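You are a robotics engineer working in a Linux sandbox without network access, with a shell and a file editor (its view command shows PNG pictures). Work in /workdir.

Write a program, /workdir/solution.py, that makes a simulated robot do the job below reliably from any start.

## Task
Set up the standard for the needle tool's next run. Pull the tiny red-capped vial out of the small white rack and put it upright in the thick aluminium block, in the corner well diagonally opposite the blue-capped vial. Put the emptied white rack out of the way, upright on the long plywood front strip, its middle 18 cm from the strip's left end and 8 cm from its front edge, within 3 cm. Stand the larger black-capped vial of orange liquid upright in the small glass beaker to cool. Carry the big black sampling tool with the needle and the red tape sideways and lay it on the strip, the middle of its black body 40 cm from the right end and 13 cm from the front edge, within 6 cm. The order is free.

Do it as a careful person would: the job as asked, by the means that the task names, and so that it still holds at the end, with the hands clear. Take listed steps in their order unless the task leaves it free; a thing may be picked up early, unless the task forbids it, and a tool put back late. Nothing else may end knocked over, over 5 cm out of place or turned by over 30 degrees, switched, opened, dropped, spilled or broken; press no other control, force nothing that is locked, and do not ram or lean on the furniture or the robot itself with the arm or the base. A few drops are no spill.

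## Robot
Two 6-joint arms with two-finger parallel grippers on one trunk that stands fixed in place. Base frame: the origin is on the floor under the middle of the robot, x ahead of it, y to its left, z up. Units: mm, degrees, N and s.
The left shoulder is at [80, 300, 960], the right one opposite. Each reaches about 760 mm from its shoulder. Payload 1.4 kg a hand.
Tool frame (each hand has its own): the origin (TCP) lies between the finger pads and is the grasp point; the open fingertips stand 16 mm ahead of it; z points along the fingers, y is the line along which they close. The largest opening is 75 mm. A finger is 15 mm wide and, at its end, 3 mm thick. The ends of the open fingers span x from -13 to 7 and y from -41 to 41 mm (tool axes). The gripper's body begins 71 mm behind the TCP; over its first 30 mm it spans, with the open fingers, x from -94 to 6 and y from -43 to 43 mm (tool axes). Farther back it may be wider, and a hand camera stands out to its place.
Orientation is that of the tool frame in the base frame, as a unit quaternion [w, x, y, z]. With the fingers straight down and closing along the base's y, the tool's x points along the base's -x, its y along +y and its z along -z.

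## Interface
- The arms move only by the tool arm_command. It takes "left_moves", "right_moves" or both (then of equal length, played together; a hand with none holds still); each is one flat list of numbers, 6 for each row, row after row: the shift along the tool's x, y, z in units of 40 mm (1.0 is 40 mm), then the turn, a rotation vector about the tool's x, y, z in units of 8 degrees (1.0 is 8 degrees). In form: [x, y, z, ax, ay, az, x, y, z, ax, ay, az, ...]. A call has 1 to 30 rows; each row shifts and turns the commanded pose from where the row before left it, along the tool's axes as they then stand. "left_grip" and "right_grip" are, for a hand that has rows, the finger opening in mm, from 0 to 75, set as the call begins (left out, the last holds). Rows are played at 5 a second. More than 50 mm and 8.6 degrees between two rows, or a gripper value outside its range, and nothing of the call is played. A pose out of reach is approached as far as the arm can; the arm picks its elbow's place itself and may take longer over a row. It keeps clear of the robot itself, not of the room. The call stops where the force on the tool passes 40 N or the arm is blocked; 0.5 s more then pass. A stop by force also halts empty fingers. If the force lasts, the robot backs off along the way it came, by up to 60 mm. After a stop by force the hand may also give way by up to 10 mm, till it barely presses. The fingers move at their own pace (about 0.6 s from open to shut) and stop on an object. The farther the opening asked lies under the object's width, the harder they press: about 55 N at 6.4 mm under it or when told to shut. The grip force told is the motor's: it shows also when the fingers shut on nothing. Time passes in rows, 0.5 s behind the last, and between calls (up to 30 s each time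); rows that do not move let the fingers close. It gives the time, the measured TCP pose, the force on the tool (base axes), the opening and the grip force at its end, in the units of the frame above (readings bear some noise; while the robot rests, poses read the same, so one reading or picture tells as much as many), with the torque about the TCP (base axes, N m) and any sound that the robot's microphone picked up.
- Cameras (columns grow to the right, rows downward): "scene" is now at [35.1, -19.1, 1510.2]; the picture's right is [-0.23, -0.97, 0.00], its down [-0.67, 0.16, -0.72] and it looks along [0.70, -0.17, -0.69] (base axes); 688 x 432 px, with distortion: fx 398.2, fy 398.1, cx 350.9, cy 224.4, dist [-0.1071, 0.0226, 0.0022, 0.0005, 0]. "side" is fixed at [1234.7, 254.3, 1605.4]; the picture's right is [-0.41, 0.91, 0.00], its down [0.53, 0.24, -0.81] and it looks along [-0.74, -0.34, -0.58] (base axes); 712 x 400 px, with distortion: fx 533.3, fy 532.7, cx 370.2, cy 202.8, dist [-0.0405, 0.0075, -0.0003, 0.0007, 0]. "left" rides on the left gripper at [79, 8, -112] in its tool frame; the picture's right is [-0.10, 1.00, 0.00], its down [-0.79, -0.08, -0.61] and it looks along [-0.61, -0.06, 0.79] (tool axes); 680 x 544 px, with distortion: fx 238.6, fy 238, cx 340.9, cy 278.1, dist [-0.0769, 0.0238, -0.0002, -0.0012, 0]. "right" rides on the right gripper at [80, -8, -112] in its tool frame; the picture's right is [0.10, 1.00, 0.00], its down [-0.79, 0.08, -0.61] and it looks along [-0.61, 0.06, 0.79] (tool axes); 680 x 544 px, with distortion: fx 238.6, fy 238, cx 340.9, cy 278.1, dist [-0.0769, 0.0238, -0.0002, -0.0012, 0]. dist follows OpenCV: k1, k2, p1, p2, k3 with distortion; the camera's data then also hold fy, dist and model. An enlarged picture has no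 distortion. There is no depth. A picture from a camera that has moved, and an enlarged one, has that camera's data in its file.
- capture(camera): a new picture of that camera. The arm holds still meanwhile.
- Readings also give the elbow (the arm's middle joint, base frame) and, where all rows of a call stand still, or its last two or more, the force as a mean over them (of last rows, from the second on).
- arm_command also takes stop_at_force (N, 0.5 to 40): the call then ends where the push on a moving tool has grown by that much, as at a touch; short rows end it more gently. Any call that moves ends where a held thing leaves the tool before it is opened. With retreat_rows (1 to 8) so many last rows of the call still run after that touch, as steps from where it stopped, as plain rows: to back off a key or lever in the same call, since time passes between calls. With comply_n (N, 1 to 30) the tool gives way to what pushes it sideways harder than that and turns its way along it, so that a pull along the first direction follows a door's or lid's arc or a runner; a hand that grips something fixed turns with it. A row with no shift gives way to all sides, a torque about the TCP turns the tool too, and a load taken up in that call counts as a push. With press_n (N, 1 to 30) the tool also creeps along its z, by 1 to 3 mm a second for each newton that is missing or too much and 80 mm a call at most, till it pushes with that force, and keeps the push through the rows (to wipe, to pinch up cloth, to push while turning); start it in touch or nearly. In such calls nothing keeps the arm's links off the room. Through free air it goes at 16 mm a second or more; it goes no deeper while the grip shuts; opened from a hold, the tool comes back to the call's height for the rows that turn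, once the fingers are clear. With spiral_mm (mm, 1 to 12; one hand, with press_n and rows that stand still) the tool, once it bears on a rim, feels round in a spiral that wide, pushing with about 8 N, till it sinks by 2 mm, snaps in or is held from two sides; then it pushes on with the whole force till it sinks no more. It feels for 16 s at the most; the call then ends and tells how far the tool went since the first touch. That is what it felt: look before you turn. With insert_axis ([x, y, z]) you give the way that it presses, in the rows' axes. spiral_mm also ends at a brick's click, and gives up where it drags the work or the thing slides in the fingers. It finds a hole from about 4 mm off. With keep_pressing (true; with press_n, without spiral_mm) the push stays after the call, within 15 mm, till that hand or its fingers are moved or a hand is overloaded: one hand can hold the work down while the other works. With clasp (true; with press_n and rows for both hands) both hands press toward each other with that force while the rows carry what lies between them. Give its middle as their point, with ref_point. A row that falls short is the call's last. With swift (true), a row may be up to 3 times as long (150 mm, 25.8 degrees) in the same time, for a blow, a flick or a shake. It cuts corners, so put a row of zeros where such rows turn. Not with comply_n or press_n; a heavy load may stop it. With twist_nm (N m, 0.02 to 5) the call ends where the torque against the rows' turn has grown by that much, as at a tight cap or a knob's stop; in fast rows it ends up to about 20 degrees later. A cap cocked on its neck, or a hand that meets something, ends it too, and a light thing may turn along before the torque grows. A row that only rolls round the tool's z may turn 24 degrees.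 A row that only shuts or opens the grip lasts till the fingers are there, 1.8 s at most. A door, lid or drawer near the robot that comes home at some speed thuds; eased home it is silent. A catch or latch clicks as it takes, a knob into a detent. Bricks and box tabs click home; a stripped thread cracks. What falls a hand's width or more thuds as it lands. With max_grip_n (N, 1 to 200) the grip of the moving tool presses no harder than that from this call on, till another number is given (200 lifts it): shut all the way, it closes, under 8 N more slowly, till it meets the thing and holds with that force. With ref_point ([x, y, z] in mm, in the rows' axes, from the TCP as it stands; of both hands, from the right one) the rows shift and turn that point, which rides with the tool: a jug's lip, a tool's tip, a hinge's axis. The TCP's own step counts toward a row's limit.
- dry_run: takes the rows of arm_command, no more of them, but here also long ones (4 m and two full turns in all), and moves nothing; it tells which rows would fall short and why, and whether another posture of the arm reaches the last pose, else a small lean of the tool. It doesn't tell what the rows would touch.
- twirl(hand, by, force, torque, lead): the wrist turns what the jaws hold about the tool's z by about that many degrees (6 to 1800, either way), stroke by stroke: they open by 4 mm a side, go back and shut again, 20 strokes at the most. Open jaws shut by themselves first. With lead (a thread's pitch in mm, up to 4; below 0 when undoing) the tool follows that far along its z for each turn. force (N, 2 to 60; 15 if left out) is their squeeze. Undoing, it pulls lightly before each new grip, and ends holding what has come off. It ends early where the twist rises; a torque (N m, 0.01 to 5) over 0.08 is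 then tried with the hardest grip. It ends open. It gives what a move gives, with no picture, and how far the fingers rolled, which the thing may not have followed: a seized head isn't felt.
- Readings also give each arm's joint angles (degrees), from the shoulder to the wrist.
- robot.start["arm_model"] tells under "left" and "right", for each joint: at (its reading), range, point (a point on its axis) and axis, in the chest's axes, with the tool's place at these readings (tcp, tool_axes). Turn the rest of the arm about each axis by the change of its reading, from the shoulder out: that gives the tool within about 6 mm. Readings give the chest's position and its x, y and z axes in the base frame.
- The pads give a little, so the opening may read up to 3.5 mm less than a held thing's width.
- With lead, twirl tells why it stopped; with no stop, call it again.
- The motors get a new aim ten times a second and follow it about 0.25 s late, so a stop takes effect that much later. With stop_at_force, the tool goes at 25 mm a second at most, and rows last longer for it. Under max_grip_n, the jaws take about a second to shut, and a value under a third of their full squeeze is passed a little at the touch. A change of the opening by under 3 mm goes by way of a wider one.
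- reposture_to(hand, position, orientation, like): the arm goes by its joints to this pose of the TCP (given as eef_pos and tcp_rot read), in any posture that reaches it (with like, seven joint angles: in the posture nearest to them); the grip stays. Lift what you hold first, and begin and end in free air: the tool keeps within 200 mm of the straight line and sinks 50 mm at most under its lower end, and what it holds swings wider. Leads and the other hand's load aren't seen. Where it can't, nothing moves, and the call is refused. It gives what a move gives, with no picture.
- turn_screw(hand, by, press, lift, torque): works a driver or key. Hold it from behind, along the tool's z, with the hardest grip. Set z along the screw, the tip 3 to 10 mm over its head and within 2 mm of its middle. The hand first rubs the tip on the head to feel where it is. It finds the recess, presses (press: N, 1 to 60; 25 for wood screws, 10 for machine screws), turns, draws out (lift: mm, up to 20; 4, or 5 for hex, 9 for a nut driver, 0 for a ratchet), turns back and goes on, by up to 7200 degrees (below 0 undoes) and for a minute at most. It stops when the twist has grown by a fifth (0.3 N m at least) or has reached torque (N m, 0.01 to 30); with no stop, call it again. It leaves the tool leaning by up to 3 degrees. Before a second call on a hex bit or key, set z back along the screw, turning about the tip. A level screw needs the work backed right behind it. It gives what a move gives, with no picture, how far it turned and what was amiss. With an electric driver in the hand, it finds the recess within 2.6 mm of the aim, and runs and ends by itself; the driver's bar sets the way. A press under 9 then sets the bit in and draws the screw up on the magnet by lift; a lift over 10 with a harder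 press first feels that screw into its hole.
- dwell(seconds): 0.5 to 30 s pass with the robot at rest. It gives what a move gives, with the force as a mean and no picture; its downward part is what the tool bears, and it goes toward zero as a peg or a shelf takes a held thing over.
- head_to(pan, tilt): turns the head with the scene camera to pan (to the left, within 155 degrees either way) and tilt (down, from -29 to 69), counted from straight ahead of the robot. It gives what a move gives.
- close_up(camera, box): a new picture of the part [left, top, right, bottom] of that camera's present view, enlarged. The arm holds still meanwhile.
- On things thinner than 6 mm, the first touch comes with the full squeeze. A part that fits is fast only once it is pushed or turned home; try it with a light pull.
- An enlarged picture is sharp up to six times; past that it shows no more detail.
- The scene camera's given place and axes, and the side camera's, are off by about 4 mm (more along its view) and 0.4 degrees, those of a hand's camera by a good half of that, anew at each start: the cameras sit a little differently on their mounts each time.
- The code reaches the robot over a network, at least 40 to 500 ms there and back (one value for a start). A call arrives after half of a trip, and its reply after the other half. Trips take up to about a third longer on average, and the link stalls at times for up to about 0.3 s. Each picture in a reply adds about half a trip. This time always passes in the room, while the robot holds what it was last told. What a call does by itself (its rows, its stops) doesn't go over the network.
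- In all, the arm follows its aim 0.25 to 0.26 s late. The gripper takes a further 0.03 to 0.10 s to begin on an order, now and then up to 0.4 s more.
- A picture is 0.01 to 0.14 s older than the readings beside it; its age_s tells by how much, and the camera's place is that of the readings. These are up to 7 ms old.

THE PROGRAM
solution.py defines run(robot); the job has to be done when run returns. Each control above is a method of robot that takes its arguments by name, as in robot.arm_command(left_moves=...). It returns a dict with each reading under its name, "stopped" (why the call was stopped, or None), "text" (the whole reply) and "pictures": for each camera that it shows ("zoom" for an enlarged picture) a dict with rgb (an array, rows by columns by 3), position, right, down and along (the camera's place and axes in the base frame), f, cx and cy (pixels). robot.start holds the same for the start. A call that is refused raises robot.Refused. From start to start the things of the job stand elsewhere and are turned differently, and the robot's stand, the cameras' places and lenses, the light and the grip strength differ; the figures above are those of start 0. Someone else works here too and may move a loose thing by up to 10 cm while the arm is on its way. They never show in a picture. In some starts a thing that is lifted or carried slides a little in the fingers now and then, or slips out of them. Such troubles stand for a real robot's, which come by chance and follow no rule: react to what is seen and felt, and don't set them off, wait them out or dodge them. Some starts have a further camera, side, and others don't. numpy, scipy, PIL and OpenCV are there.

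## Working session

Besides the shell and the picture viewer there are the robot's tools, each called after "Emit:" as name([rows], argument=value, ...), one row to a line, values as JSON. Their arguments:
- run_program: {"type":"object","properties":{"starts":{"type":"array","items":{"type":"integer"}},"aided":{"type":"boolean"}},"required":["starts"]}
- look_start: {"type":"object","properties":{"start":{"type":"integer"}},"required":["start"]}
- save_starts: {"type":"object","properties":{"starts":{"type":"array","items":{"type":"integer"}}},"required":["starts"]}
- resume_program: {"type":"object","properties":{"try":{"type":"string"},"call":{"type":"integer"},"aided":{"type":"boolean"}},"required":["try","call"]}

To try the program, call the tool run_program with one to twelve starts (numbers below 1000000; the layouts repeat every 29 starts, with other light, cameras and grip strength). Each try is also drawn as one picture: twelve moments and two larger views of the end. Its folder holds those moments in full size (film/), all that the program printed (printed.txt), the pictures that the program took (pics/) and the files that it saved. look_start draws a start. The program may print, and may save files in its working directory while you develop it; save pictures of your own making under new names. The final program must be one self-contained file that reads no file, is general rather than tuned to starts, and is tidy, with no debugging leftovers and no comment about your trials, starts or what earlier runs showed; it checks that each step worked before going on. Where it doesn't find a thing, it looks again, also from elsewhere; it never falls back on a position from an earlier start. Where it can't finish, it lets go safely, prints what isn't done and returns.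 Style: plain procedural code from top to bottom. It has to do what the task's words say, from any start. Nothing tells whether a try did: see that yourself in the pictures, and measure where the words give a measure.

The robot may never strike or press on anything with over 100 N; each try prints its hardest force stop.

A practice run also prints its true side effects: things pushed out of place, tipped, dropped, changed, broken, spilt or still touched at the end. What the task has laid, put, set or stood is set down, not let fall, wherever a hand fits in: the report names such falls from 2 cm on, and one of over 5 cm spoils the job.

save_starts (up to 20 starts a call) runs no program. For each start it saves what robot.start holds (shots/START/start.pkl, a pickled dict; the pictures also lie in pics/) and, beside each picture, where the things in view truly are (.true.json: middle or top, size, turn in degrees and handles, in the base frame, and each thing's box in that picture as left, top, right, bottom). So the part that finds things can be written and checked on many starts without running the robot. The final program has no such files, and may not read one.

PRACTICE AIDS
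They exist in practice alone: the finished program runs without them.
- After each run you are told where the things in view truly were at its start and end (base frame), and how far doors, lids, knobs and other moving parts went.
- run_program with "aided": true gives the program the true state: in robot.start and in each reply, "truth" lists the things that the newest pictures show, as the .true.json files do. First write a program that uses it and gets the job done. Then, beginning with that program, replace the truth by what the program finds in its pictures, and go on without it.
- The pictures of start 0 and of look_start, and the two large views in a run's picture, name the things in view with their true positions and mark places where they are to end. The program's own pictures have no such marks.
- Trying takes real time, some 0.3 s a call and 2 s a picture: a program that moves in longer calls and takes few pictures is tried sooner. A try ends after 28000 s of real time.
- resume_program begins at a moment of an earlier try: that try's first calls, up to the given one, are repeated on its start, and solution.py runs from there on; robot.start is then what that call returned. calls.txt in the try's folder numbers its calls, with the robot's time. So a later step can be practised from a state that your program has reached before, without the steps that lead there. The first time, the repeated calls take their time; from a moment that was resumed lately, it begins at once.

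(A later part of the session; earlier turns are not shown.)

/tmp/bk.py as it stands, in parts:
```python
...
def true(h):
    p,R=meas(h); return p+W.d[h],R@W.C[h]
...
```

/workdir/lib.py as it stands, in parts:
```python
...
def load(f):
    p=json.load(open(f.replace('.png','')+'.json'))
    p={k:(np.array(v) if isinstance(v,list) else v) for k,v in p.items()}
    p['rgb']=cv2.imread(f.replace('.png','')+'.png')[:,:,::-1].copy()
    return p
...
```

```bash
cd /workdir && cat endv.py && python endv.py 033; cat st.py | head -60; python - <<'E'
import json,glob
f=sorted(glob.glob('shots/0/pics/*scene*.true.json'))[0]
d=json.load(open(f))
for t in (d if isinstance(d,list) else d.get('things',d)):
    print(t)
E
```

```text
exec(open('off.py').read())
import json
ims=[];nm=[]
for d in sorted(glob.glob('runs/%s_start*'%sys.argv[1])):
    fs=sorted(glob.glob(d+'/pics/*zoom*.png'))
    f=fs[-2]
    ims.append(cv2.imread(f)[:,:,::-1]); nm.append(d.split('start')[1])
mont(ims,4,s=0.45,names=nm)
import re,sys,glob
for d in sorted(glob.glob('runs/%s_start*'%sys.argv[1])):
    L=open(d+'/log.txt').read()
    f=lambda p:re.findall(p,L)
    ent=f(r'enter (\S+) (\S+) \[')
    print(d[5:].replace('start','s'),'tries',len(ent),ent[-1] if len(ent)>1 else '','tilt r',','.join(f(r"TRUTH red .*'tilt': (\d+)")),'o',','.join(f(r"TRUTH orange .*'tilt': (\d+)")),'k',','.join(f(r"TRUTH rack .*'tilt': (\d+)")),
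      'carried',[x.split()[-1] for x in f(r'carried \[(.*?)\]')],'low',f(r'lowered (\S+)')[-1:], 'draw',len(f('drawn')),'merit',[int(float(x.split()[0])) for x in f(r'hold \[(.*?)\]')][:3], 'maxsettle',len(f('settle 5')))
{'name': 'red-capped standard vial', 'centre': [568.0, 242.0, 926.0], 'size': [12.0, 12.0, 32.0], 'yaw': -90.0, 'tilt': 0, 'foot_top_z': [910.0, 942.0], 'box': [152, 278, 160, 286]}
{'name': 'front right well of the vial block', 'top': [623.0, 45.0, 926.0], 'size': [13.0, 13.0], 'yaw': -90.0}
{'name': 'reaction vial', 'centre': [530.0, 170.0, 942.0], 'size': [21.0, 21.0, 70.0], 'yaw': -90.0, 'tilt': 0, 'foot_top_z': [907.0, 977.0], 'box': [181, 276, 200, 302]}
{'name': 'small beaker', 'centre': [529.0, 107.0, 944.0], 'size': [57.0, 56.0, 73.0], 'yaw': -44.0, 'tilt': 0, 'foot_top_z': [907.0, 980.0], 'box': [204, 255, 242, 302]}
{'name': 'white vial rack', 'centre': [604.0, 224.0, 915.0], 'size': [62.0, 98.0, 16.0], 'yaw': -90.0, 'tilt': 0, 'foot_top_z': [907.0, 923.0], 'box': [148, 247, 187, 295]}
{'name': 'plywood front strip', 'top': [621.0, -135.0, 907.0], 'size': [1240.0, 252.0], 'yaw': -90.0}
{'name': 'needle sampling tool', 'centre': [659.0, -202.0, 948.0], 'size': [236.0, 390.0, 83.0], 'yaw': 8.0, 'tilt': 0, 'foot_top_z': [907.0, 990.0], 'box': [275, 170, 433, 254]}
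{'name': 'vial cap', 'centre': [568.0, 242.0, 942.0], 'size': [13.0, 12.0, 6.0], 'yaw': -90.0, 'tilt': 0, 'foot_top_z': [939.0, 945.0], 'box': [149, 274, 156, 280]}
{'name': 'reaction vial cap', 'centre': [530.0, 170.0, 975.0], 'size': [21.0, 21.0, 11.0], 'yaw': -90.0, 'tilt': 0, 'foot_top_z': [969.0, 980.0], 'box': [178, 268, 191, 281]}
{'name': 'syringe plunger', 'centre': [600.0, -159.0, 931.0], 'moves': 'slides', 'axis': [0.15, -0.99, 0.0], 'now': 0.0, 'shut_open': [0.0, 30.0], 'box': [340, 226, 362, 242]}
{'name': 'solvent vial', 'centre': [635.0, -148.0, 961.0], 'size': [28.0, 28.0, 94.0], 'yaw': 8.0, 'tilt': 90, 'foot_top_z': [946.0, 976.0], 'box': [329, 201, 370, 223]}
{'name': 'solvent vial cap', 'centre': [634.0, -142.0, 961.0], 'size': [27.0, 27.0, 89.0], 'yaw': 8.0, 'tilt': 90, 'foot_top_z': [946.0, 975.0], 'box': [322, 211, 332, 225]}
{'name': 'sample vial', 'centre': [677.0, 135.0, 942.0], 'size': [12.0, 12.0, 32.0], 'yaw': -90.0, 'tilt': 0, 'foot_top_z': [926.0, 958.0]}
{'name': 'aluminum vial block', 'centre': [650.0, 90.0, 927.0], 'size': [128.0, 86.0, 40.0], 'yaw': -90.0, 'tilt': 0, 'foot_top_z': [907.0, 947.0], 'box': [203, 215, 268, 265]}
{'name': 'vial cap', 'centre': [677.0, 135.0, 958.0], 'size': [13.0, 12.0, 6.0], 'yaw': -90.0, 'tilt': 0, 'foot_top_z': [955.0, 962.0], 'box': [205, 219, 212, 225]}
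{'name': 'solvent vial', 'centre': [687.0, -141.0, 961.0], 'size': [28.0, 28.0, 94.0], 'yaw': 8.0, 'tilt': 90, 'foot_top_z': [946.0, 976.0], 'box': [321, 186, 359, 208]}
```

```bash
cd /workdir && sed -n 480,900p solution.py
```

```text
               ('orange', cylinder(0, 0, 10.2, TABLE + 21.7, TABLE + 31.15), ALL_ROUND)]),
    'beaker': SimpleNamespace(
        yaws=[0], likeness=0.55, share=0.65,
        marks=[('dark', 3, 0.2, 1, ring([0, 0, GLASS_TOP], 29, 16)),
               ('olive', 0, 0.15, 2, np.r_[ring([0, 0, BEAKER_FLOOR], 21, 12), ring([0, 0, BEAKER_FLOOR], 10, 4)]),
               ('bare', 0, 1, 1, ring([0, 0, BEAKER_FLOOR], 36, 16)),
               ('olive', 0, 0.15, -1, ring([0, 0, BEAKER_FLOOR], 36, 16))],
        parts=[('dark', ring([0, 0, BEAKER_FLOOR], 23.7, 32), ALL_ROUND)]),
    'tool body': SimpleNamespace(
        yaws=np.arange(-180, 180, 3), likeness=0.5, share=0.1, parts=TOOL_BODY,
        marks=[('dark', 0, 1.3, 1, TOOL_DARK), ('dark', 0, 1.3, -1, TOOL_BESIDE), ('red', 0, 0.6, 1, TOOL_RED)]),
    'tool': SimpleNamespace(
        yaws=np.arange(-20, 20.1, 0.5), likeness=0.7, share=0.35,
        marks=[('light', 3, 0.4, 1, TOOL_SCREWS), ('red', 0, 0.6, 0.3, TOOL_RED)],
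        parts=[('light', cylinder(u, v, 2.7, z - 0.8, z + 0.3), ALL_ROUND) for u, v, z in TOOL_SCREWS]),
}


# ---------------------------------------------------------------- finding things in pictures

def plywood_colour(view, logs):
    """The usual colour of the yellowish pixels on the bench before the robot."""
    rows, columns = np.mgrid[:logs.shape[0]:5, :logs.shape[1]:5].reshape(2, -1)
    sample, spots = logs[rows, columns], on_level(view, np.c_[columns, rows], TABLE)
    red, green, blue = sample.T
    yellowish = (abs(red - green - 0.08) < 0.15) & (abs(green - blue - 0.3) < 0.17) & (green > 4.7)
    for chosen in (yellowish & (abs(spots[:, 0] - 620) < 150) & (abs(spots[:, 1]) < 700), yellowish):
        if chosen.sum() > 60:
            return np.median(sample[chosen & (green >= np.quantile(green[chosen], 0.3))], 0)
    return np.log([240, 220, 170], dtype=np.float32)


def colour(view, name):
    """How strongly each pixel has a colour, as a log ratio to the plywood in the same picture."""
    if not hasattr(view, 'tints'):
        logs = np.log(cv2.GaussianBlur(view.rgb.astype(np.float32), (0, 0), 0.7) + 15)
        red, green, blue = np.moveaxis(logs - plywood_colour(view, logs), 2, 0)
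        light = (red + green + blue) / 3
        unlike = np.hypot(red - green, 0.8 * (green - blue))
        view.tints = {'light': light, 'dark': -light, 'red': red - green, 'orange': red - blue, 'blue': blue - red,
                      'wood': np.clip(1.3 - 5 * unlike - np.maximum(abs(light) - 0.4, 0) * 2, 0, 1),
                      'bare': np.clip(2 - 8 * abs(light), 0, 1) * (unlike < 0.2),
                      'olive': np.clip(np.minimum(-light - 0.08, 1.0 + light), 0, 1) * (unlike < 0.2)}
    return view.tints[name]


def sampled(image, pixels, outside=0.0):
    pixels = pixels.astype(np.float32)
    return cv2.remap(image, pixels[..., 0], pixels[..., 1], cv2.INTER_LINEAR, borderValue=outside)


def mark_map(view, tint, radius, full, plane, step):
    """How well each point of a level plane shows a mark, from -1 to 1."""
    flat = sampled(colour(view, tint), project(view, plane))
    if not radius:
        return np.clip(flat / full, 0, 1)
    reach = int(1.5 * radius / step) + 1
    away = step * np.hypot(*np.mgrid[-reach:reach + 1, -reach:reach + 1])
    inner, outer = away <= 0.8 * radius, (away > 1.1 * radius) & (away <= 1.5 * radius + step / 2)
    return np.clip(cv2.filter2D(flat, -1, inner / inner.sum() - outer / outer.sum()) / full, -1, 1)


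def search(view, marks, xs, ys, yaws, step):
    """Yield the likeliest poses (x, y, yaw) of a thing within ranges of x and y, each with a score from 0 to 1."""
    margin = int(max(np.linalg.norm(np.array(mark[4])[:, :2], axis=1).max() + 2 * mark[1] for mark in marks) / step) + 2
    rows, columns = int((xs[1] - xs[0]) / step) + 1, int((ys[1] - ys[0]) / step) + 1
    x, y = np.meshgrid(xs[0] + step * np.arange(-margin, rows + margin),
                       ys[0] + step * np.arange(-margin, columns + margin), indexing='ij')
    layers = []
    for tint, radius, full, weight, points in marks:
        points = np.array(points, float)
        for height in np.unique(points[:, 2]):
            layer = mark_map(view, tint, radius, full, np.dstack([x, y, np.full_like(x, height)]), step)
            layers.append((weight / len(points) * layer, points[points[:, 2] == height]))
    scores = np.zeros((len(yaws), rows, columns), np.float32)
    for score, yaw in zip(scores, yaws):
        for layer, points in layers:
            for i, j in np.rint(place(points, (0, 0, yaw))[:, :2] / step).astype(int) + margin:
                score += layer[i:i + rows, j:j + columns]
    best, apart = scores.max(0) / sum(max(mark[3], 0) for mark in marks), int(20 / step)
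    for _ in range(8):
        i, j = np.unravel_index(best.argmax(), best.shape)
        yield np.array([xs[0] + step * i, ys[0] + step * j, yaws[scores[:, i, j].argmax()]], float), best[i, j]
        best[max(i - apart, 0):i + apart, max(j - apart, 0):j + apart] = -1


def outline(view, corners, facing, pose, rise):
    """Points along the outline of a convex part in a picture, in the thing's frame, with their outward normals."""
    pixels = project(view, place(corners, pose) - rise * UP)
    hull = cv2.convexHull(pixels.astype(np.float32), returnPoints=False)[:, 0]
    points, normals = [], []
    for a, b in zip(hull, np.roll(hull, -1)):
        side = pixels[b] - pixels[a]
        count = int(min(np.linalg.norm(side) / 9, 150)) + 1
        shares = (np.arange(count)[:, None] + 0.5) / count
        points += list(corners[a] + shares * (corners[b] - corners[a]))
        normals += [np.array([side[1], -side[0]]) / max(np.linalg.norm(side), 1e-6)] * count
    points, normals = np.array(points), np.array(normals)
    middle = corners.mean(0)
    toward = ((view.position - place(middle, pose)) @ yawed(pose[2]))[:2]
    outward = (points - middle)[:, :2]
    cosine = outward @ toward / (np.linalg.norm(outward, axis=1) * np.linalg.norm(toward) + 1e-9)
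    wanted = (cosine >= facing[0]) & (cosine <= facing[1])
    return points[wanted], normals[wanted]


def align(view, parts, pose, spans, step, rise=0.0):
    """The shift of a thing, within spans along x, y and z, at which its outlines show the most contrast."""
    xs, ys, zs = (np.arange(-span, span + 0.1, step, dtype=np.float32) for span in spans)
    shifts = np.stack(np.meshgrid(xs, ys, zs), -1).reshape(-1, len(ys), 1, 3)
    score = -2e-5 * (shifts[..., 0, :] ** 2).sum(-1)
    for tint, corners, facing in parts:
        points, normals = outline(view, corners, facing, pose, rise)
        some = np.linspace(0, len(points) - 1, min(len(points), max(3, 120 // len(parts)))).astype(int)
        pixels = project(view, place(points[some], pose) - rise * UP + shifts).reshape(len(shifts), -1, 2)
        scale = view.focal[0] / np.linalg.norm(place(corners[0], pose) - view.position)
        across = np.tile(normals[some], (len(ys), 1)) * 0.9 * scale
        contrast = sampled(colour(view, tint), pixels - across) - sampled(colour(view, tint), pixels + across)
        score += np.clip(contrast / 0.4, -0.5, 1).reshape(*score.shape, -1).mean(-1) / len(parts)
    return shifts.reshape(-1, 3)[score.argmax()]


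def edges(view, parts, pose, rise, reach):
    """Near each outline point, the place where the part's colour falls off most steeply."""
    found = []
    steps = np.linspace(-1, 1, 41)
    height, width = view.rgb.shape[:2]
    for tint, corners, facing in parts:
        points, normals = outline(view, corners, facing, pose, rise)
        if not len(points):
            continue
        there = place(points, pose) - rise * UP
        pixels = project(view, there)
        scale = view.focal[0] / np.maximum((there - view.position) @ view.axes[2], 20)
        span = np.maximum(reach * scale, 3)
        track = pixels[:, None] + (steps[:, None] * span[:, None, None]) * normals[:, None]
        across = 1.2 * normals[:, None]
        fall = sampled(colour(view, tint), track - across) - sampled(colour(view, tint), track + across)
        peak = (fall * (1 - 0.5 * steps ** 2)).argmax(1)
        near = np.maximum(fall - 0.7 * fall[np.arange(len(peak)), peak, None], 0)
        near = near * (abs(steps - steps[peak, None]) * span[:, None] < 3)
        shift = span * (near @ steps) / (near.sum(1) + 1e-9)
        inside = np.all((track > 2) & (track < [width - 3, height - 3]), axis=(1, 2))
        found.append(np.c_[points, normals, pixels + shift[:, None] * normals, scale, fall.max(1)][inside])
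    return np.concatenate(found)


def fit(view, parts, pose, rise=0.0, free=(1, 1, 1, 1), reaches=(3, 2, 1.2, 1)):
    """Fit the parts' outlines to the picture. Gives the pose, the camera's missing height, and the share that fits."""
    values, free = np.r_[pose, rise].astype(float), np.array(free, bool)
    share = 0.0
    for reach in reaches:
        found = edges(view, parts, values[:3], values[3], reach)
        if len(found) < 12:
            return values[:3], values[3], 0.0
        points, normals, pixels, scale, strength = found[:, :3], found[:, 3:5], found[:, 5:7], found[:, 7], found[:, 8]
        weight = np.clip(strength / 0.15, 0, 1)

        def misfit(change):
            trial = values.copy()
            trial[free] += change
            gaps = ((project(view, place(points, trial) - trial[3] * UP) - pixels) * normals).sum(1)
            return gaps / np.maximum(0.2 * reach * scale, 0.6)

        change = least_squares(lambda c: np.r_[np.sqrt(weight) * misfit(c), 0.1 * c], np.zeros(free.sum()),
                               loss='cauchy').x
        share = np.mean((abs(misfit(change)) < 2) & (strength > 0.06))
        values[free] += change
    return values[:3], values[3], share


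# ---------------------------------------------------------------- where the things are

def extent(parts, pose):
    return place(np.concatenate([corners for _, corners, _ in parts]), pose)


def strip_ranges():
    left, right = state.things['left end'], state.things['right end']
    return (left[0], left[0] + STRIP_DEPTH), (right[1], left[1])


def find_in(view, name, xs, ys):
    """Search a head camera's view for a thing. Gives its pose, or None."""
    look = LOOKS[name]
    step = 3.0 if name == 'tool body' or 'end' in name else 2.0
    for pose, score in search(view, look.marks, xs, ys, look.yaws, step):
        if score < look.likeness:
            break
        if name in ('rack', 'beaker') and distance(pose, state.things['block']) < 65:
            continue
        pose, _, share = fit(view, look.parts, pose, free=(1, 1, len(look.yaws) > 1, 0),
                             reaches=(3, 2) if len(look.parts) > 2 else (8, 5, 3))
        if share > look.share:
            return pose
    return None


def find(names, aims, ranges=None):
    """Look for things with the head camera, from one direction after another, and note their poses."""
    missing = list(names)
    for aim in aims:
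        view = head_look([600, aim, TABLE])
        for name in list(missing):
            pose = find_in(view, name, *(ranges or strip_ranges()))
            if pose is not None:
                state.things[name] = pose
                missing.remove(name)
        if not missing:
            return view
    raise Trouble('the %s is not to be seen' % missing[0])


def find_strip():
    for aim in (350, 500, 200, 650):
        left = find_in(head_look([600, aim, TABLE]), 'left end', (300, 700), (250, 900))
        if left is None:
            continue
        x, y = left[0], left[1] - STRIP_LENGTH
        right = find_in(head_look([600, -aim, TABLE]), 'right end', (x - 20, x + 20), (y - 45, y + 45))
        if right is not None:
            state.things.update({'left end': left, 'right end': right})
            return
    raise Trouble('the strip is not to be seen')


def find_small(*names):
    return find(names, state.things['left end'][1] - np.array([300, 500, 100, 700]))


def find_tool():
    """Find the tool's black body, then its exact pose from its screw heads."""
    look = LOOKS['tool']
    for aims in ((600, 400), (400, 800), (800, 1000), (200, 1000)):
        view = find(['tool body'], state.things['right end'][1] + np.array(aims))
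        rough = state.things.pop('tool body')
        view = enlarge(view, extent(TOOL_BODY, rough), 1.4)
        xs, ys = rough[:2, None] + [-45, 45]
        pose, score = next(search(view, look.marks, xs, ys, rough[2] + look.yaws, 1.0))
        if score > look.likeness:
            state.things['tool'] = fit(view, look.parts, pose, free=(1, 1, 1, 0), reaches=(2, 1.5))[0]
            return
    raise Trouble('the tool is not to be seen clearly')


def inspect(name):
    """An enlarged view of a thing from the head camera, with the thing's pose as that view shows it."""
    look, pose = LOOKS[name], state.things[name]
    corners = extent(look.parts, pose)
    view = enlarge(head_look(corners.mean(0)), np.r_[corners, corners + 25 * UP], 1.3)
    shift = align(view, look.parts, pose, (7, 7, 7), 1)
    seen_at, rise, _ = fit(view, look.parts, pose + shift * [1, 1, 0], -shift[2], (1, 1, 1, 0), (2, 1.5, 1))
    view.position = view.position + np.r_[pose[:2] - seen_at[:2], rise]
    return view


def sight(arm, name, wide=False):
    """See a thing with the hand camera, and learn from it where the hand truly is."""
    pose, look = state.things[name], LOOKS[name]
    # From close by, the tool's screw heads are seen too flatly to tell how far ahead they are.
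    shows_range = wide or name != 'tool'
    free = (shows_range, 1, len(look.yaws) > 1, 1)
    spans, step = ((36, 36, 24), 2) if wide else ((7 * shows_range, 7, 7), 1)
    view = hand_look(arm)
    shift = align(view, look.parts + (TOOL_BODY if name == 'tool' else []), pose, spans, step)
    seen_at, rise, share = fit(view, look.parts, pose + shift * [1, 1, 0], -shift[2], free, (2, 1.5))
    if name != 'beaker':
        corners = extent(look.parts, seen_at) - rise * UP
        view = enlarge(view, np.r_[corners, corners + 25 * UP] if name in ('rack', 'block') else corners, 1.15)
        shift = align(view, look.parts, seen_at, (5, 5, 5), 1, rise) if wide and name == 'tool' else np.zeros(3)
        seen_at, rise = seen_at + shift * [1, 1, 0], rise - shift[2]
        seen_at, rise, share = fit(view, look.parts, seen_at, rise, free, (2, 1.2, 1, 0.7))
    correction = np.r_[pose[:2] - seen_at[:2], rise]
    if name == 'beaker':
        # The size of its faint floor is a poor gauge of height, so only the direction to it is used.
        way = place([0, 0, BEAKER_FLOOR], pose) - correction - view.position
        correction = correction - way * rise / way[2]
    if share < min(look.share, 0.6) or np.abs((arm.shift + correction)[:2]).max() > 40:
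        raise Trouble('the %s is not where it was' % name)
    arm.shift = arm.shift + correction
    pose[2] = seen_at[2]


def strongest(view, tint, points):
    """Which of the points shows a colour most, and how strongly."""
    around = np.asarray(points)[:, None] + ring([0, 0, 0], 4.5, 12)
    strength = np.median(sampled(colour(view, tint), project(view, around)), axis=1)
    return strength.argmax(), strength.max()


# ---------------------------------------------------------------- choosing how to hold the hand

# Outlines on the table as rounded boxes: middle (x, y), half sizes (x, y), rounding, and the top's height.
BULK = {
    'rack': [(0, 0, 49, 31, 0, RACK_TOP)],
    'block': [(0, 0, 43, 64, 0, BLOCK_TOP)],
    'orange vial': [(0, 0, 0, 0, 11, GLASS_TOP)],
    'beaker': [(0, 0, 0, 0, 33, GLASS_TOP + 7)],
    'tool': [(10, -34, 57, 122, 0, TOOL_TOP + 7), (0, 0, 43, 56, 0, TOOL_TOP + 35), (63, -63, 33, 13, 0, TOOL_TOP + 22),
             (-64, 20, 18, 45, 0, TOOL_TOP), (51, -205, 0, 50, 4, TABLE + 28)],
}


def hand_spheres(arm, width):
    """The parts of the hand that hang lowest, as spheres (x, y, z, radius) in tool axes."""
    fingers = [(x, side * (width / 2 + thick), z, 1) for side in (-1, 1)
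               for z, bulge, back in ((16, 3, -6), (0, 7, -22), (-20, 15, -42), (-40, 24, -56), (-60, 28, -56))
               for thick in (0, bulge) for x in (6, back)]
    body = [(x, y, z, 2) for x in (6, -45, -94) for y in (-43, 0, 43) for z in (-71, -101)]
    stalk = [(x, 8 * arm.side * x / 87, -126, 7) for x in (20, 40, 60)]
    return np.array(fingers + body + stalk + [(87, 8 * arm.side, -122, 18)], float)


def gap_to(points, name):
    local = (points - place([0, 0, 0], state.things[name])) @ yawed(state.things[name][2])
    gaps = []
    for x, y, half_x, half_y, rounding, top in BULK[name]:
        beside = np.linalg.norm(np.maximum(abs(local[:, :2] - [x, y]) - [half_x, half_y], 0), axis=1) - rounding
        above = local[:, 2] - top
        gaps.append(np.where((beside > 0) & (above > 0), np.hypot(beside, above), np.maximum(beside, above)))
    return np.min(gaps, 0)


def clearance(arm, tcp, axes, width, target):
    """How far the hand keeps from the strip and from all things; its fingers may come close to the target."""
    spheres = hand_spheres(arm, width)
    points, behind = tcp + spheres[:, :3] @ axes.T, spheres[:, 2] < -50
    gaps = [(np.maximum(points[:, 2] - TABLE, state.things['left end'][0] - points[:, 0]) - spheres[:, 3])[behind]]
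    for name in BULK:
        if name in state.things:
            gaps.append((gap_to(points, name) - spheres[:, 3])[behind | (name != target)])
    return np.concatenate(gaps).min()


def sight_line(arm, tcp, axes, point):
    """How far the hand camera's line of sight to a point passes from the beaker."""
    camera = tcp + axes @ [79, 8 * arm.side, -112]
    return gap_to(camera + np.linspace(0, 1, 20)[:, None] * (point - camera), 'beaker').min()


def bearing(arm, point):
    return np.degrees(np.arctan2(point[1] - arm.root[1], point[0] - arm.root[0]))


def best_heading(arm, point, target, headings, held_at, lean, width):
    """How well the hand can bring one of its points to a point in the room, and with which heading."""
    straight = bearing(arm, point)
    options = [(-np.inf, straight)]
    for heading in headings or straight + np.arange(-48, 49, 2):
        axes = hand_axes(lean, heading)
        tcp = point - axes @ held_at
        if reachable(arm, tcp, axes, MAX_STRETCH - 3) and reachable(arm, tcp + 30 * UP, axes):
            merit = min(clearance(arm, tcp, axes, width, target), 16) - 0.06 * abs(heading - straight)
            if target == 'block':
                merit += 0.4 * min(sight_line(arm, tcp + 20 * UP, axes, point - 11 * UP), 16)
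            options.append((merit, heading))
    return max(options)


def best_hold(arm, visits, held_at, width, leans):
    """The merit, lean and first heading of the hold that best suits all visits (point, target, headings or None)."""
    options = []
    for lean in leans:
        merits, headings = zip(*(best_heading(arm, *visit, held_at, lean, width) for visit in visits))
        options.append((min(merits) + 0.3 * sum(merits) - 0.1 * abs(lean - 45), lean, headings[0]))
    return max(options)


def check_reach(merit):
    if not np.isfinite(merit):
        raise Trouble('it is out of reach')


def within_reach(arm, tcp, axes):
    """The same pose, with the fingers leaning forward as much more as the arm needs to get there."""
    for extra in range(25):
        leaned = turn(extra * np.cross(level_ahead(axes), UP)) @ axes
        if reachable(arm, tcp, leaned):
            return tcp, leaned
    raise Trouble('a pose is out of reach')


def free_way(arm, tcp, axes):
    """How far the hand and its load keep from all things."""
    gaps = [clearance(arm, tcp, axes, opening(arm), None)]
    if arm.hold and arm.hold.radius:
        load = tcp + arm.hold.body @ axes.T
        gaps += [gap_to(load, name).min() - arm.hold.radius for name in BULK if name in state.things]
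    return min(gaps)


def travel(arm, tcp, axes, grip=None, pace=22, margin=12):
    """Go up, across and down to a pose, no higher than it takes to clear everything."""
    start, start_axes = true_pose(arm)
    tcp, axes = within_reach(arm, tcp, axes)
    shares = np.linspace(0, 1, int(np.linalg.norm(tcp - start) / 15) + 3)
    for height in np.arange(min(start[2], tcp[2], TABLE + 249), TABLE + 250, 6):
        poses = [within_reach(arm, np.maximum(start + s * (tcp - start), [-np.inf, -np.inf, height]),
                              start_axes @ turn(s * turn_of(start_axes.T @ axes))) for s in shares]
        if min(free_way(arm, *pose) for pose in poses) > margin:
            break
    waypoints = [*line(arm, (start, start_axes), poses[0]), *(joints_for(arm, *pose) for pose in poses),
                 *line(arm, poses[-1], (tcp, axes))]
    run_through(arm, np.array(waypoints) + arm.trim, pace, grip, rest=3)


# ---------------------------------------------------------------- taking and setting down

FINGER_CORNER = np.array([6.0, 0, 16])


def unfold(arm, point):
    if true_pose(arm)[0][2] > TABLE + 200:
        swing(arm, folded(bearing(arm, point)))


def calibrate(arm):
    """Learn how the hand camera sits on its mount, from the fingertips seen against bare plywood."""
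    end = state.things[arm.name + ' end']
    for inward in (0, 60, -30, 120):
        tcp = np.array([end[0] - 20, end[1] - arm.side * (inward + (100 if arm.side > 0 else 200)), TABLE + 100])
```

```bash
cd /workdir && sed -n 900,1320p solution.py
```

```text
        tcp = np.array([end[0] - 20, end[1] - arm.side * (inward + (100 if arm.side > 0 else 200)), TABLE + 100])
        unfold(arm, tcp)
        travel(arm, tcp, hand_axes(12, 0 if arm.side > 0 else -15), grip=65)
        tcp, axes = true_pose(arm)
        parts = fingertips(opening(arm))
        view = enlarge(hand_view(arm, take(arm.name)), tcp + extent(parts, (0, 0, 0)) @ axes.T, 1.3)
        view.position, view.axes = (view.position - tcp) @ axes, view.axes @ axes
        shift = align(view, parts, np.zeros(3), (11, 11, 11), 0.8)
        pose, rise, share = fit(view, parts, shift * [1, 1, 0], -shift[2], (1, 1, 0, 1), (1.5, 1, 0.7, 0.5))
        if share > 0.5:
            arm.mount = np.r_[pose[:2], -rise]
            return


def reach_for(arm, name, tcp, axes, width):
    """Bring the open fingers just over a grasp pose, steering by the hand camera."""
    unfold(arm, tcp)
    travel(arm, tcp + 65 * UP - 30 * level_ahead(axes), axes, width)
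    sight(arm, name, wide=True)
    go(arm, *within_reach(arm, tcp + 25 * UP, axes), 12, ROUGH)
    sight(arm, name)


def holds(arm):
    return arm.hold is not None and abs(opening(arm) - arm.hold.width) < 2.5


def check_grip(arm):
    if not holds(arm):
        raise Trouble('the fingers do not hold it')


def grasp(arm, width, force):
    arm.hold = SimpleNamespace(width=width, radius=0, origin=read_joints(arm), to_put_back=False)
    set_grip(arm, 0, max_grip_n=force)
    check_grip(arm)


def lift(arm, point, body, radius, height):
    """Note where a point of the held thing and the spheres of its body lie in the hand, and raise it."""
    tcp, axes = true_pose(arm)
    hold = arm.hold
    hold.at, hold.axes, hold.to_put_back = (point - tcp) @ axes * [1, 0, 1], axes, True
    hold.body, hold.radius = (np.array(body) - tcp) @ axes, radius
    move(arm, *within_reach(arm, tcp + height * UP, axes), 5)
    check_grip(arm)


def bring_over(arm, name, spot, rise, back):
    """Carry a vial over a spot of a thing and sight the thing, finding it anew if need be. Gives the hand's axes."""
    hold = arm.hold
    for attempt in range(3):
        if attempt:
            aside = place([-20, -100, TABLE + 140], state.things['left end'])
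            travel(arm, aside, yawed(-heading_of(hold.axes)) @ hold.axes, pace=15)
            find_small(name)
        point = place(spot, state.things[name])
        merit, heading = best_heading(arm, point, name, None, hold.at, lean_of(hold.axes), hold.width + 18)
        check_reach(merit)
        axes = yawed(heading - heading_of(hold.axes)) @ hold.axes
        travel(arm, point - axes @ hold.at + rise * UP - back * level_ahead(axes), axes, pace=15)
        check_grip(arm)
        try:
            sight(arm, name, wide=True)
            return axes
        except Trouble as trouble:
            print('Looking again: %s.' % trouble)
    raise Trouble('the %s is not to be seen from the hand' % name)


def touch_down(arm, tcp, axes):
    """Lower the load until a light press moves it no further. Gives how far above the given pose it stands."""
    for deeper in (3, 8, 13, 18):
        move(arm, tcp - deeper * UP, axes, 3)
        bear(arm, -0.5)
        height = true_pose(arm)[0][2]
        bear(arm, -1.2)
        if height - true_pose(arm)[0][2] < 1.5:
            return true_pose(arm)[0][2] - tcp[2]
        bear(arm, 0)
    raise Trouble('the load finds nothing to stand on')


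def lay_down(arm):
    """Hand the load's weight over to the strip, and press it flat if it has tipped in the fingers."""
    for weight in (0, -2, -4, -6):
        bear(arm, weight)
        if true_pose(arm)[0][2] < true_pose(arm, arm.hold.origin)[0][2] + 4:
            break
    bear(arm, 0)


def release(arm, width):
    """Stop pressing and open the fingers."""
    play(arm, np.linspace(arm.aim, read_joints(arm) + arm.trim, 4)[1:], weights=np.linspace(arm.weight, 0, 4)[1:])
    set_grip(arm, width, max_grip_n=200)
    arm.hold, arm.balance = None, np.zeros(3)


def back_off(arm):
    tcp, axes = true_pose(arm)
    if tcp[2] < TABLE + 130:
        move(arm, *within_reach(arm, tcp + 45 * UP - 14 * level_ahead(axes), axes), 8)


def withdraw(arm):
    """Set down whatever the hand still holds, a light thing where it came from, and take the arm out of the way."""
    if holds(arm) and arm.hold.to_put_back:
        arm.hold.to_put_back = False
        tcp, axes = true_pose(arm, arm.hold.origin)
        travel(arm, tcp + 20 * UP, axes, pace=12, margin=3)
        settle(arm, *within_reach(arm, tcp + 20 * UP, axes), FAIR)
        touch_down(arm, tcp, axes)
    elif holds(arm):
        lay_down(arm)
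    if arm.hold:
        release(arm, min(max(opening(arm), arm.hold.width) + 12, 75))
    back_off(arm)
    park(arm)


# ---------------------------------------------------------------- the orange vial

def cool_orange_vial(arm):
    held_at, cap_in_beaker = np.array([1.0, 0, 8]), np.array([0, 0, GLASS_TOP - 1.5])
    cap = place([0, 0, GLASS_TOP - 5.5], state.things['orange vial'])
    visits = [(cap, 'orange vial', None), (place(cap_in_beaker, state.things['beaker']), 'beaker', None)]
    merit, lean, heading = best_hold(arm, visits, held_at, 40, range(34, 60, 3))
    check_reach(merit)
    axes = hand_axes(lean, heading)
    reach_for(arm, 'orange vial', cap - axes @ held_at, axes, 44)
    go(arm, cap - axes @ held_at, axes, 6, FINE)
    grasp(arm, 20.3, 30)
    del state.things['orange vial']
    lift(arm, cap, [cap - 57 * UP, cap - 30 * UP], 11, 20)
    axes = bring_over(arm, 'beaker', cap_in_beaker, 85, 45)
    tcp = place(cap_in_beaker, state.things['beaker']) - axes @ arm.hold.at - 3 * level_ahead(axes)
    go(arm, *within_reach(arm, tcp + 85 * UP, axes), 12, ROUGH)
    go(arm, tcp + 8 * UP, axes, 8, FAIR)
    if touch_down(arm, tcp, axes) > 20:
        raise Trouble('the vial does not go into the beaker')
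    release(arm, 31)


def orange_vial_in_beaker():
    view = find_small('block', 'rack', 'orange vial')
    beaker = find_in(view, 'beaker', *strip_ranges())
    if beaker is not None:
        state.things['beaker'] = beaker
    elif distance(state.things['orange vial'], state.things['beaker']) > 30:
        find_small('beaker')
    return distance(state.things['orange vial'], state.things['beaker']) < 30


# ---------------------------------------------------------------- the red vial

CORNER_WELLS = grid((-27, 27), (-45, 45), WELL_FLOOR + SMALL_VIAL)
# Offsets (ahead, aside) at which to feel for a hole. The soft hand slips ahead as it presses, so they start short.
FEELERS = np.array([(0, 0), (0, 2), (0, -2), (-3, 0), (3, 0), (-3, 2), (-3, -2), (3, 2), (3, -2), (0, 4), (0, -4),
                    (-6, 0), (6, 0), (-6, 2), (-6, -2), (-3, 4), (-3, -4)]) - [1.8, 0]


def target_well(view):
    """The top of a cap in the corner well diagonally opposite the blue cap, in the block's frame."""
    index, strength = strongest(view, 'blue', place(CORNER_WELLS, state.things['block']))
    if strength < 0.4:
        raise Trouble('the blue-capped vial is not to be seen')
    return CORNER_WELLS[index] * [-1, -1, 1]


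def red_hole():
    """The top of the red cap, in the rack's frame."""
    caps = RACK_HOLES + (RED_TOP - RACK_TOP) * UP
    index, strength = strongest(inspect('rack'), 'red', place(caps, state.things['rack']))
    if strength < 0.4:
        raise Trouble('the red-capped vial is not in the rack')
    return caps[index]


def insert(arm, name, spot, depth):
    """Stand the small vial in a hole. Where it lands on the rim, lift it and try a little ahead or aside."""
    axes = bring_over(arm, name, spot, depth + 29, 0)
    go(arm, place(spot, state.things[name]) - axes @ arm.hold.at + (depth + 8) * UP, axes, 6, FAIR)
    sight(arm, name)
    for ahead, aside in FEELERS:
        tcp = place(spot, state.things[name]) - axes @ arm.hold.at + yawed(heading_of(axes)) @ [ahead, aside, 0]
        go(arm, tcp + (depth + 6) * UP, axes, 4, EXACT)
        move(arm, tcp + (depth - 12) * UP, axes, 2.5)
        check_grip(arm)
        if true_pose(arm)[0][2] < tcp[2] + depth - 4 and touch_down(arm, tcp, axes) < depth / 2:
            release(arm, 24)
            return
        bear(arm, 0)
    raise Trouble('the vial does not go into the %s' % name)


def move_red_vial(arm):
    held_at = np.array([1.5, 0, 9])
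    well, hole = target_well(inspect('block')) - 3 * UP, red_hole() - 3 * UP
    cap = place(hole, state.things['rack'])
    visits = [(cap, 'rack', None), (place(well, state.things['block']), 'block', None)]
    merit, lean, heading = best_hold(arm, visits, held_at, 30, range(40, 68, 2))
    check_reach(merit)
    axes = hand_axes(lean, heading)
    reach_for(arm, 'rack', cap - axes @ held_at, axes, 30)
    cap = place(hole, state.things['rack'])
    go(arm, cap - axes @ held_at, axes, 6, FINE)
    grasp(arm, 11.7, 30)
    lift(arm, cap, [cap - 26 * UP], 6, 32)
    try:
        insert(arm, 'block', well, BLOCK_TOP - WELL_FLOOR)
    except Trouble:
        if holds(arm):
            insert(arm, 'rack', hole, RACK_TOP - RED_TOP + SMALL_VIAL)
        raise


def red_vial_in_block():
    find_small('block', 'rack')
    view = inspect('block')
    _, strength = strongest(view, 'red', [place(target_well(view), state.things['block'])])
    return strength > 0.4


# ---------------------------------------------------------------- the rack

def rack_goal():
    return np.r_[state.things['left end'][:2] + [80, -180], 0]


def clear_rack_away(arm):
    pose, goal = state.things['rack'], rack_goal()
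    options = []
    for along in (-20, 0, -35, 20):
        spot = (along, 0, TABLE + 5)
        visits = [(place(spot, pose), 'rack', [pose[2]]), (place(spot, goal), 'rack', [0])]
        merit, lean, _ = best_hold(arm, visits, FINGER_CORNER, 75, range(30, 62, 2))
        options.append((merit - 0.1 * abs(along + 20), lean, spot))
    merit, lean, spot = max(options)
    check_reach(merit)
    axes = hand_axes(lean, pose[2])
    reach_for(arm, 'rack', place(spot, pose) - axes @ FINGER_CORNER, axes, 75)
    axes = hand_axes(lean, pose[2])
    go(arm, place(spot, pose) - axes @ FINGER_CORNER, axes, 6, FAIR)
    grasp(arm, 61.5, 30)
    del state.things['rack']
    lift(arm, place(spot, pose), place(grid((-41, 0, 41), (-23, 23), TABLE + 8), pose), 8, 18)
    axes = yawed(-pose[2]) @ arm.hold.axes
    tcp = place(spot, goal) - axes @ arm.hold.at
    travel(arm, tcp + 18 * UP, axes, pace=15, margin=5)
    check_grip(arm)
    go(arm, tcp + 10 * UP, axes, 6, ROUGH)
    touch_down(arm, tcp, axes)
    release(arm, 75)


def rack_out_of_the_way():
    find_small('rack')
    return distance(state.things['rack'], rack_goal()) < 18


# ---------------------------------------------------------------- the sampling tool

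TOOL_WEIGHT = 10.0
TOOL_BALANCE = np.array([12, -30, TABLE + 28])


def tab_points_away(pose):
    return abs(wrapped(pose[2])) < 90


def tool_goal():
    """The tool's pose where it is to lie, square to the strip."""
    yaw = 0 if tab_points_away(state.things['tool']) else 180
    return np.r_[state.things['right end'][:2] + [130, 400] - place(TOOL_MIDDLE, (0, 0, yaw))[:2], yaw]


def tab_hold(pose, lean):
    """The hand's pose on the tool's mounting tab. Where that points away, the fingers must clear the vials' cradle."""
    axes, slant = hand_axes(lean, wrapped(pose[2], 180)), np.radians(lean)
    along = 39 + 17.5 * np.tan(slant) + 3 / np.cos(slant) if tab_points_away(pose) else 54
    return place([along, -63, TOOL_TOP + 9], pose) - axes @ FINGER_CORNER, axes


def tab_lean(arm, *poses):
    """The best lean at which the hand reaches the tab in all these poses of the tool, or None."""
    for lean in range(45, 61) if tab_points_away(poses[0]) else range(60, 24, -1):
        if all(reachable(arm, tcp + 10 * UP, axes) for tcp, axes in (tab_hold(pose, lean) for pose in poses)):
            return lean
    return None


def wall_hold(pose):
    """The hand's pose on the near corner of the cradle's end wall."""
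    axes = hand_axes(50, pose[2])
    return place([-40, -52.5, TOOL_TOP + 27], pose) - 16 * axes[:, 2], axes


def draw_tool_nearer(arm):
    """Slide the tool toward the shoulder until its tab is well within reach."""
    pose = state.things['tool']
    way = np.r_[arm.root[:2] - pose[:2], 0] / distance(arm.root, pose)
    length = next((length for length in range(10, 160, 5) if tab_lean(arm, pose + length * way)), 150) + 15
    tcp, axes = wall_hold(pose)
    travel(arm, tcp + 25 * UP - 15 * level_ahead(axes), axes, grip=22)
    sight(arm, 'tool')
    tcp, axes = wall_hold(pose)
    go(arm, tcp - 8 * axes[:, 2], axes, 6, FINE)
    move(arm, tcp + 1.5 * axes[:, 2], axes, 3)
    grasp(arm, 5.5, 200)
    tcp = true_pose(arm)[0]
    go(arm, tcp + length * way, axes, 5, (4, 4, 8), tries=2)
    pose[:2] += (true_pose(arm)[0] - tcp)[:2]
    release(arm, 22)
    back_off(arm)


def look_at_tool(arm):
    pose = state.things['tool']
    axes = hand_axes(45, wrapped(pose[2], 180))
    tcp = place([0, -63, TOOL_TOP + 100], pose) - (30 if tab_points_away(pose) else 80) * level_ahead(axes)
    unfold(arm, tcp)
    travel(arm, tcp, axes, grip=45)
    sight(arm, 'tool', wide=True)


def heave(arm, pose, goal):
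    """Take up the tool's weight, carry it slowly to its goal and lower it."""
    tcp, axes = true_pose(arm)
    arm.balance = (place(TOOL_BALANCE, pose) - tcp) @ axes
    turned = yawed(goal[2] - pose[2])
    end, end_axes = place((tcp - place([0, 0, 0], pose)) @ yawed(pose[2]), goal), turned @ axes
    rise = 48 * UP - 22 * level_ahead(axes) if tab_points_away(pose) else 54 * UP
    across = line(arm, (tcp + rise, axes), (end + turned @ rise, end_axes))
    path = [*(joints_for(arm, tcp + share * rise, axes) for share in (0, 0, 0, 0, 0.1, 0.3, 0.6, 1)),
            *np.array(across)[np.linspace(0, len(across) - 1, min(len(across), 16)).astype(int)],
            *(joints_for(arm, end + share * turned @ rise, end_axes) for share in (0.7, 0.4, 0.2, 0.1, 0, 0))]
    shares = np.r_[0.15, 0.3, 0.45, 0.6, 0.8, 0.95, np.ones(len(path) - 10), 0.9, 0.8, 0.6, 0.4]
    play(arm, np.array(path) + arm.trim, weights=TOOL_WEIGHT * shares, stop_at_force=40)
    check_grip(arm)


def carry_tool(arm):
    pose, spare = state.things['tool'], np.array([5, 0, 0])
    look_at_tool(arm)
    for _ in range(2):
        if not tab_lean(arm, pose + spare):
            draw_tool_nearer(arm)
            look_at_tool(arm)
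    goal = tool_goal()
    goal[0] -= next((less for less in range(0, 35, 5) if tab_lean(arm, pose + spare, goal + spare - [less, 0, 0])), 0)
    lean = tab_lean(arm, pose + spare, goal + spare)
    if not lean:
        raise Trouble('it is out of reach')
    tcp, axes = tab_hold(pose, lean)
    go(arm, *within_reach(arm, tcp + 45 * UP - 20 * level_ahead(axes), axes), 12, ROUGH)
    sight(arm, 'tool')
    tcp, axes = tab_hold(pose, lean)
    go(arm, tcp + 15 * UP, axes, 8, ROUGH)
    go(arm, tcp, axes, 5, FAIR)
    grasp(arm, 25.7, 200)
    heave(arm, pose, goal)
    lay_down(arm)
    release(arm, 45)


def tool_laid_aside():
    find_tool()
    return distance(place(TOOL_MIDDLE, state.things['tool']), place(TOOL_MIDDLE, tool_goal())) < 42


# ---------------------------------------------------------------- the whole job

def get_ready(arms):
    for arm in arms:
        park(arm)
    find_strip()
    find_small('block', 'rack', 'beaker', 'orange vial')
    find_tool()
    for arm in arms:
        calibrate(arm)
        park(arm)


def see_to(task, arm, step, is_done, tries=5):
    """Try a step until the head camera shows it done. Tells whether it is."""
    for attempt in range(tries + 1):
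        try:
            withdraw(arm)
            if is_done():
                return True
            if attempt < tries:
                step(arm)
        except (Trouble, state.robot.Refused) as trouble:
            print('Trouble with %s: %s.' % (task, trouble))
    return False


def run(robot):
    state.robot, state.reading, state.things = robot, robot.start, {}
    left, right = new_arm('left', 1), new_arm('right', -1)
    state.arms = {'left': left, 'right': right}
    try:
        get_ready((left, right))
    except (Trouble, robot.Refused) as trouble:
        print('Nothing is done: %s.' % trouble)
        return
    jobs = [('standing the orange vial in the beaker', left, cool_orange_vial, orange_vial_in_beaker),
            ('moving the red-capped vial to the block', left, move_red_vial, red_vial_in_block),
            ('putting the emptied rack away', left, clear_rack_away, rack_out_of_the_way),
            ('laying the sampling tool aside', right, carry_tool, tool_laid_aside)]
    failed = {}
    # The second pass makes sure that everything still holds at the end.
    for task, arm, step, is_done in 2 * jobs:
        rack_is_full = step is clear_rack_away and move_red_vial in failed
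        if step not in failed and (rack_is_full or not see_to(task, arm, step, is_done)):
            failed[step] = task
    print('Not done: %s.' % '; '.join(failed.values()) if failed else 'All is done.')
```

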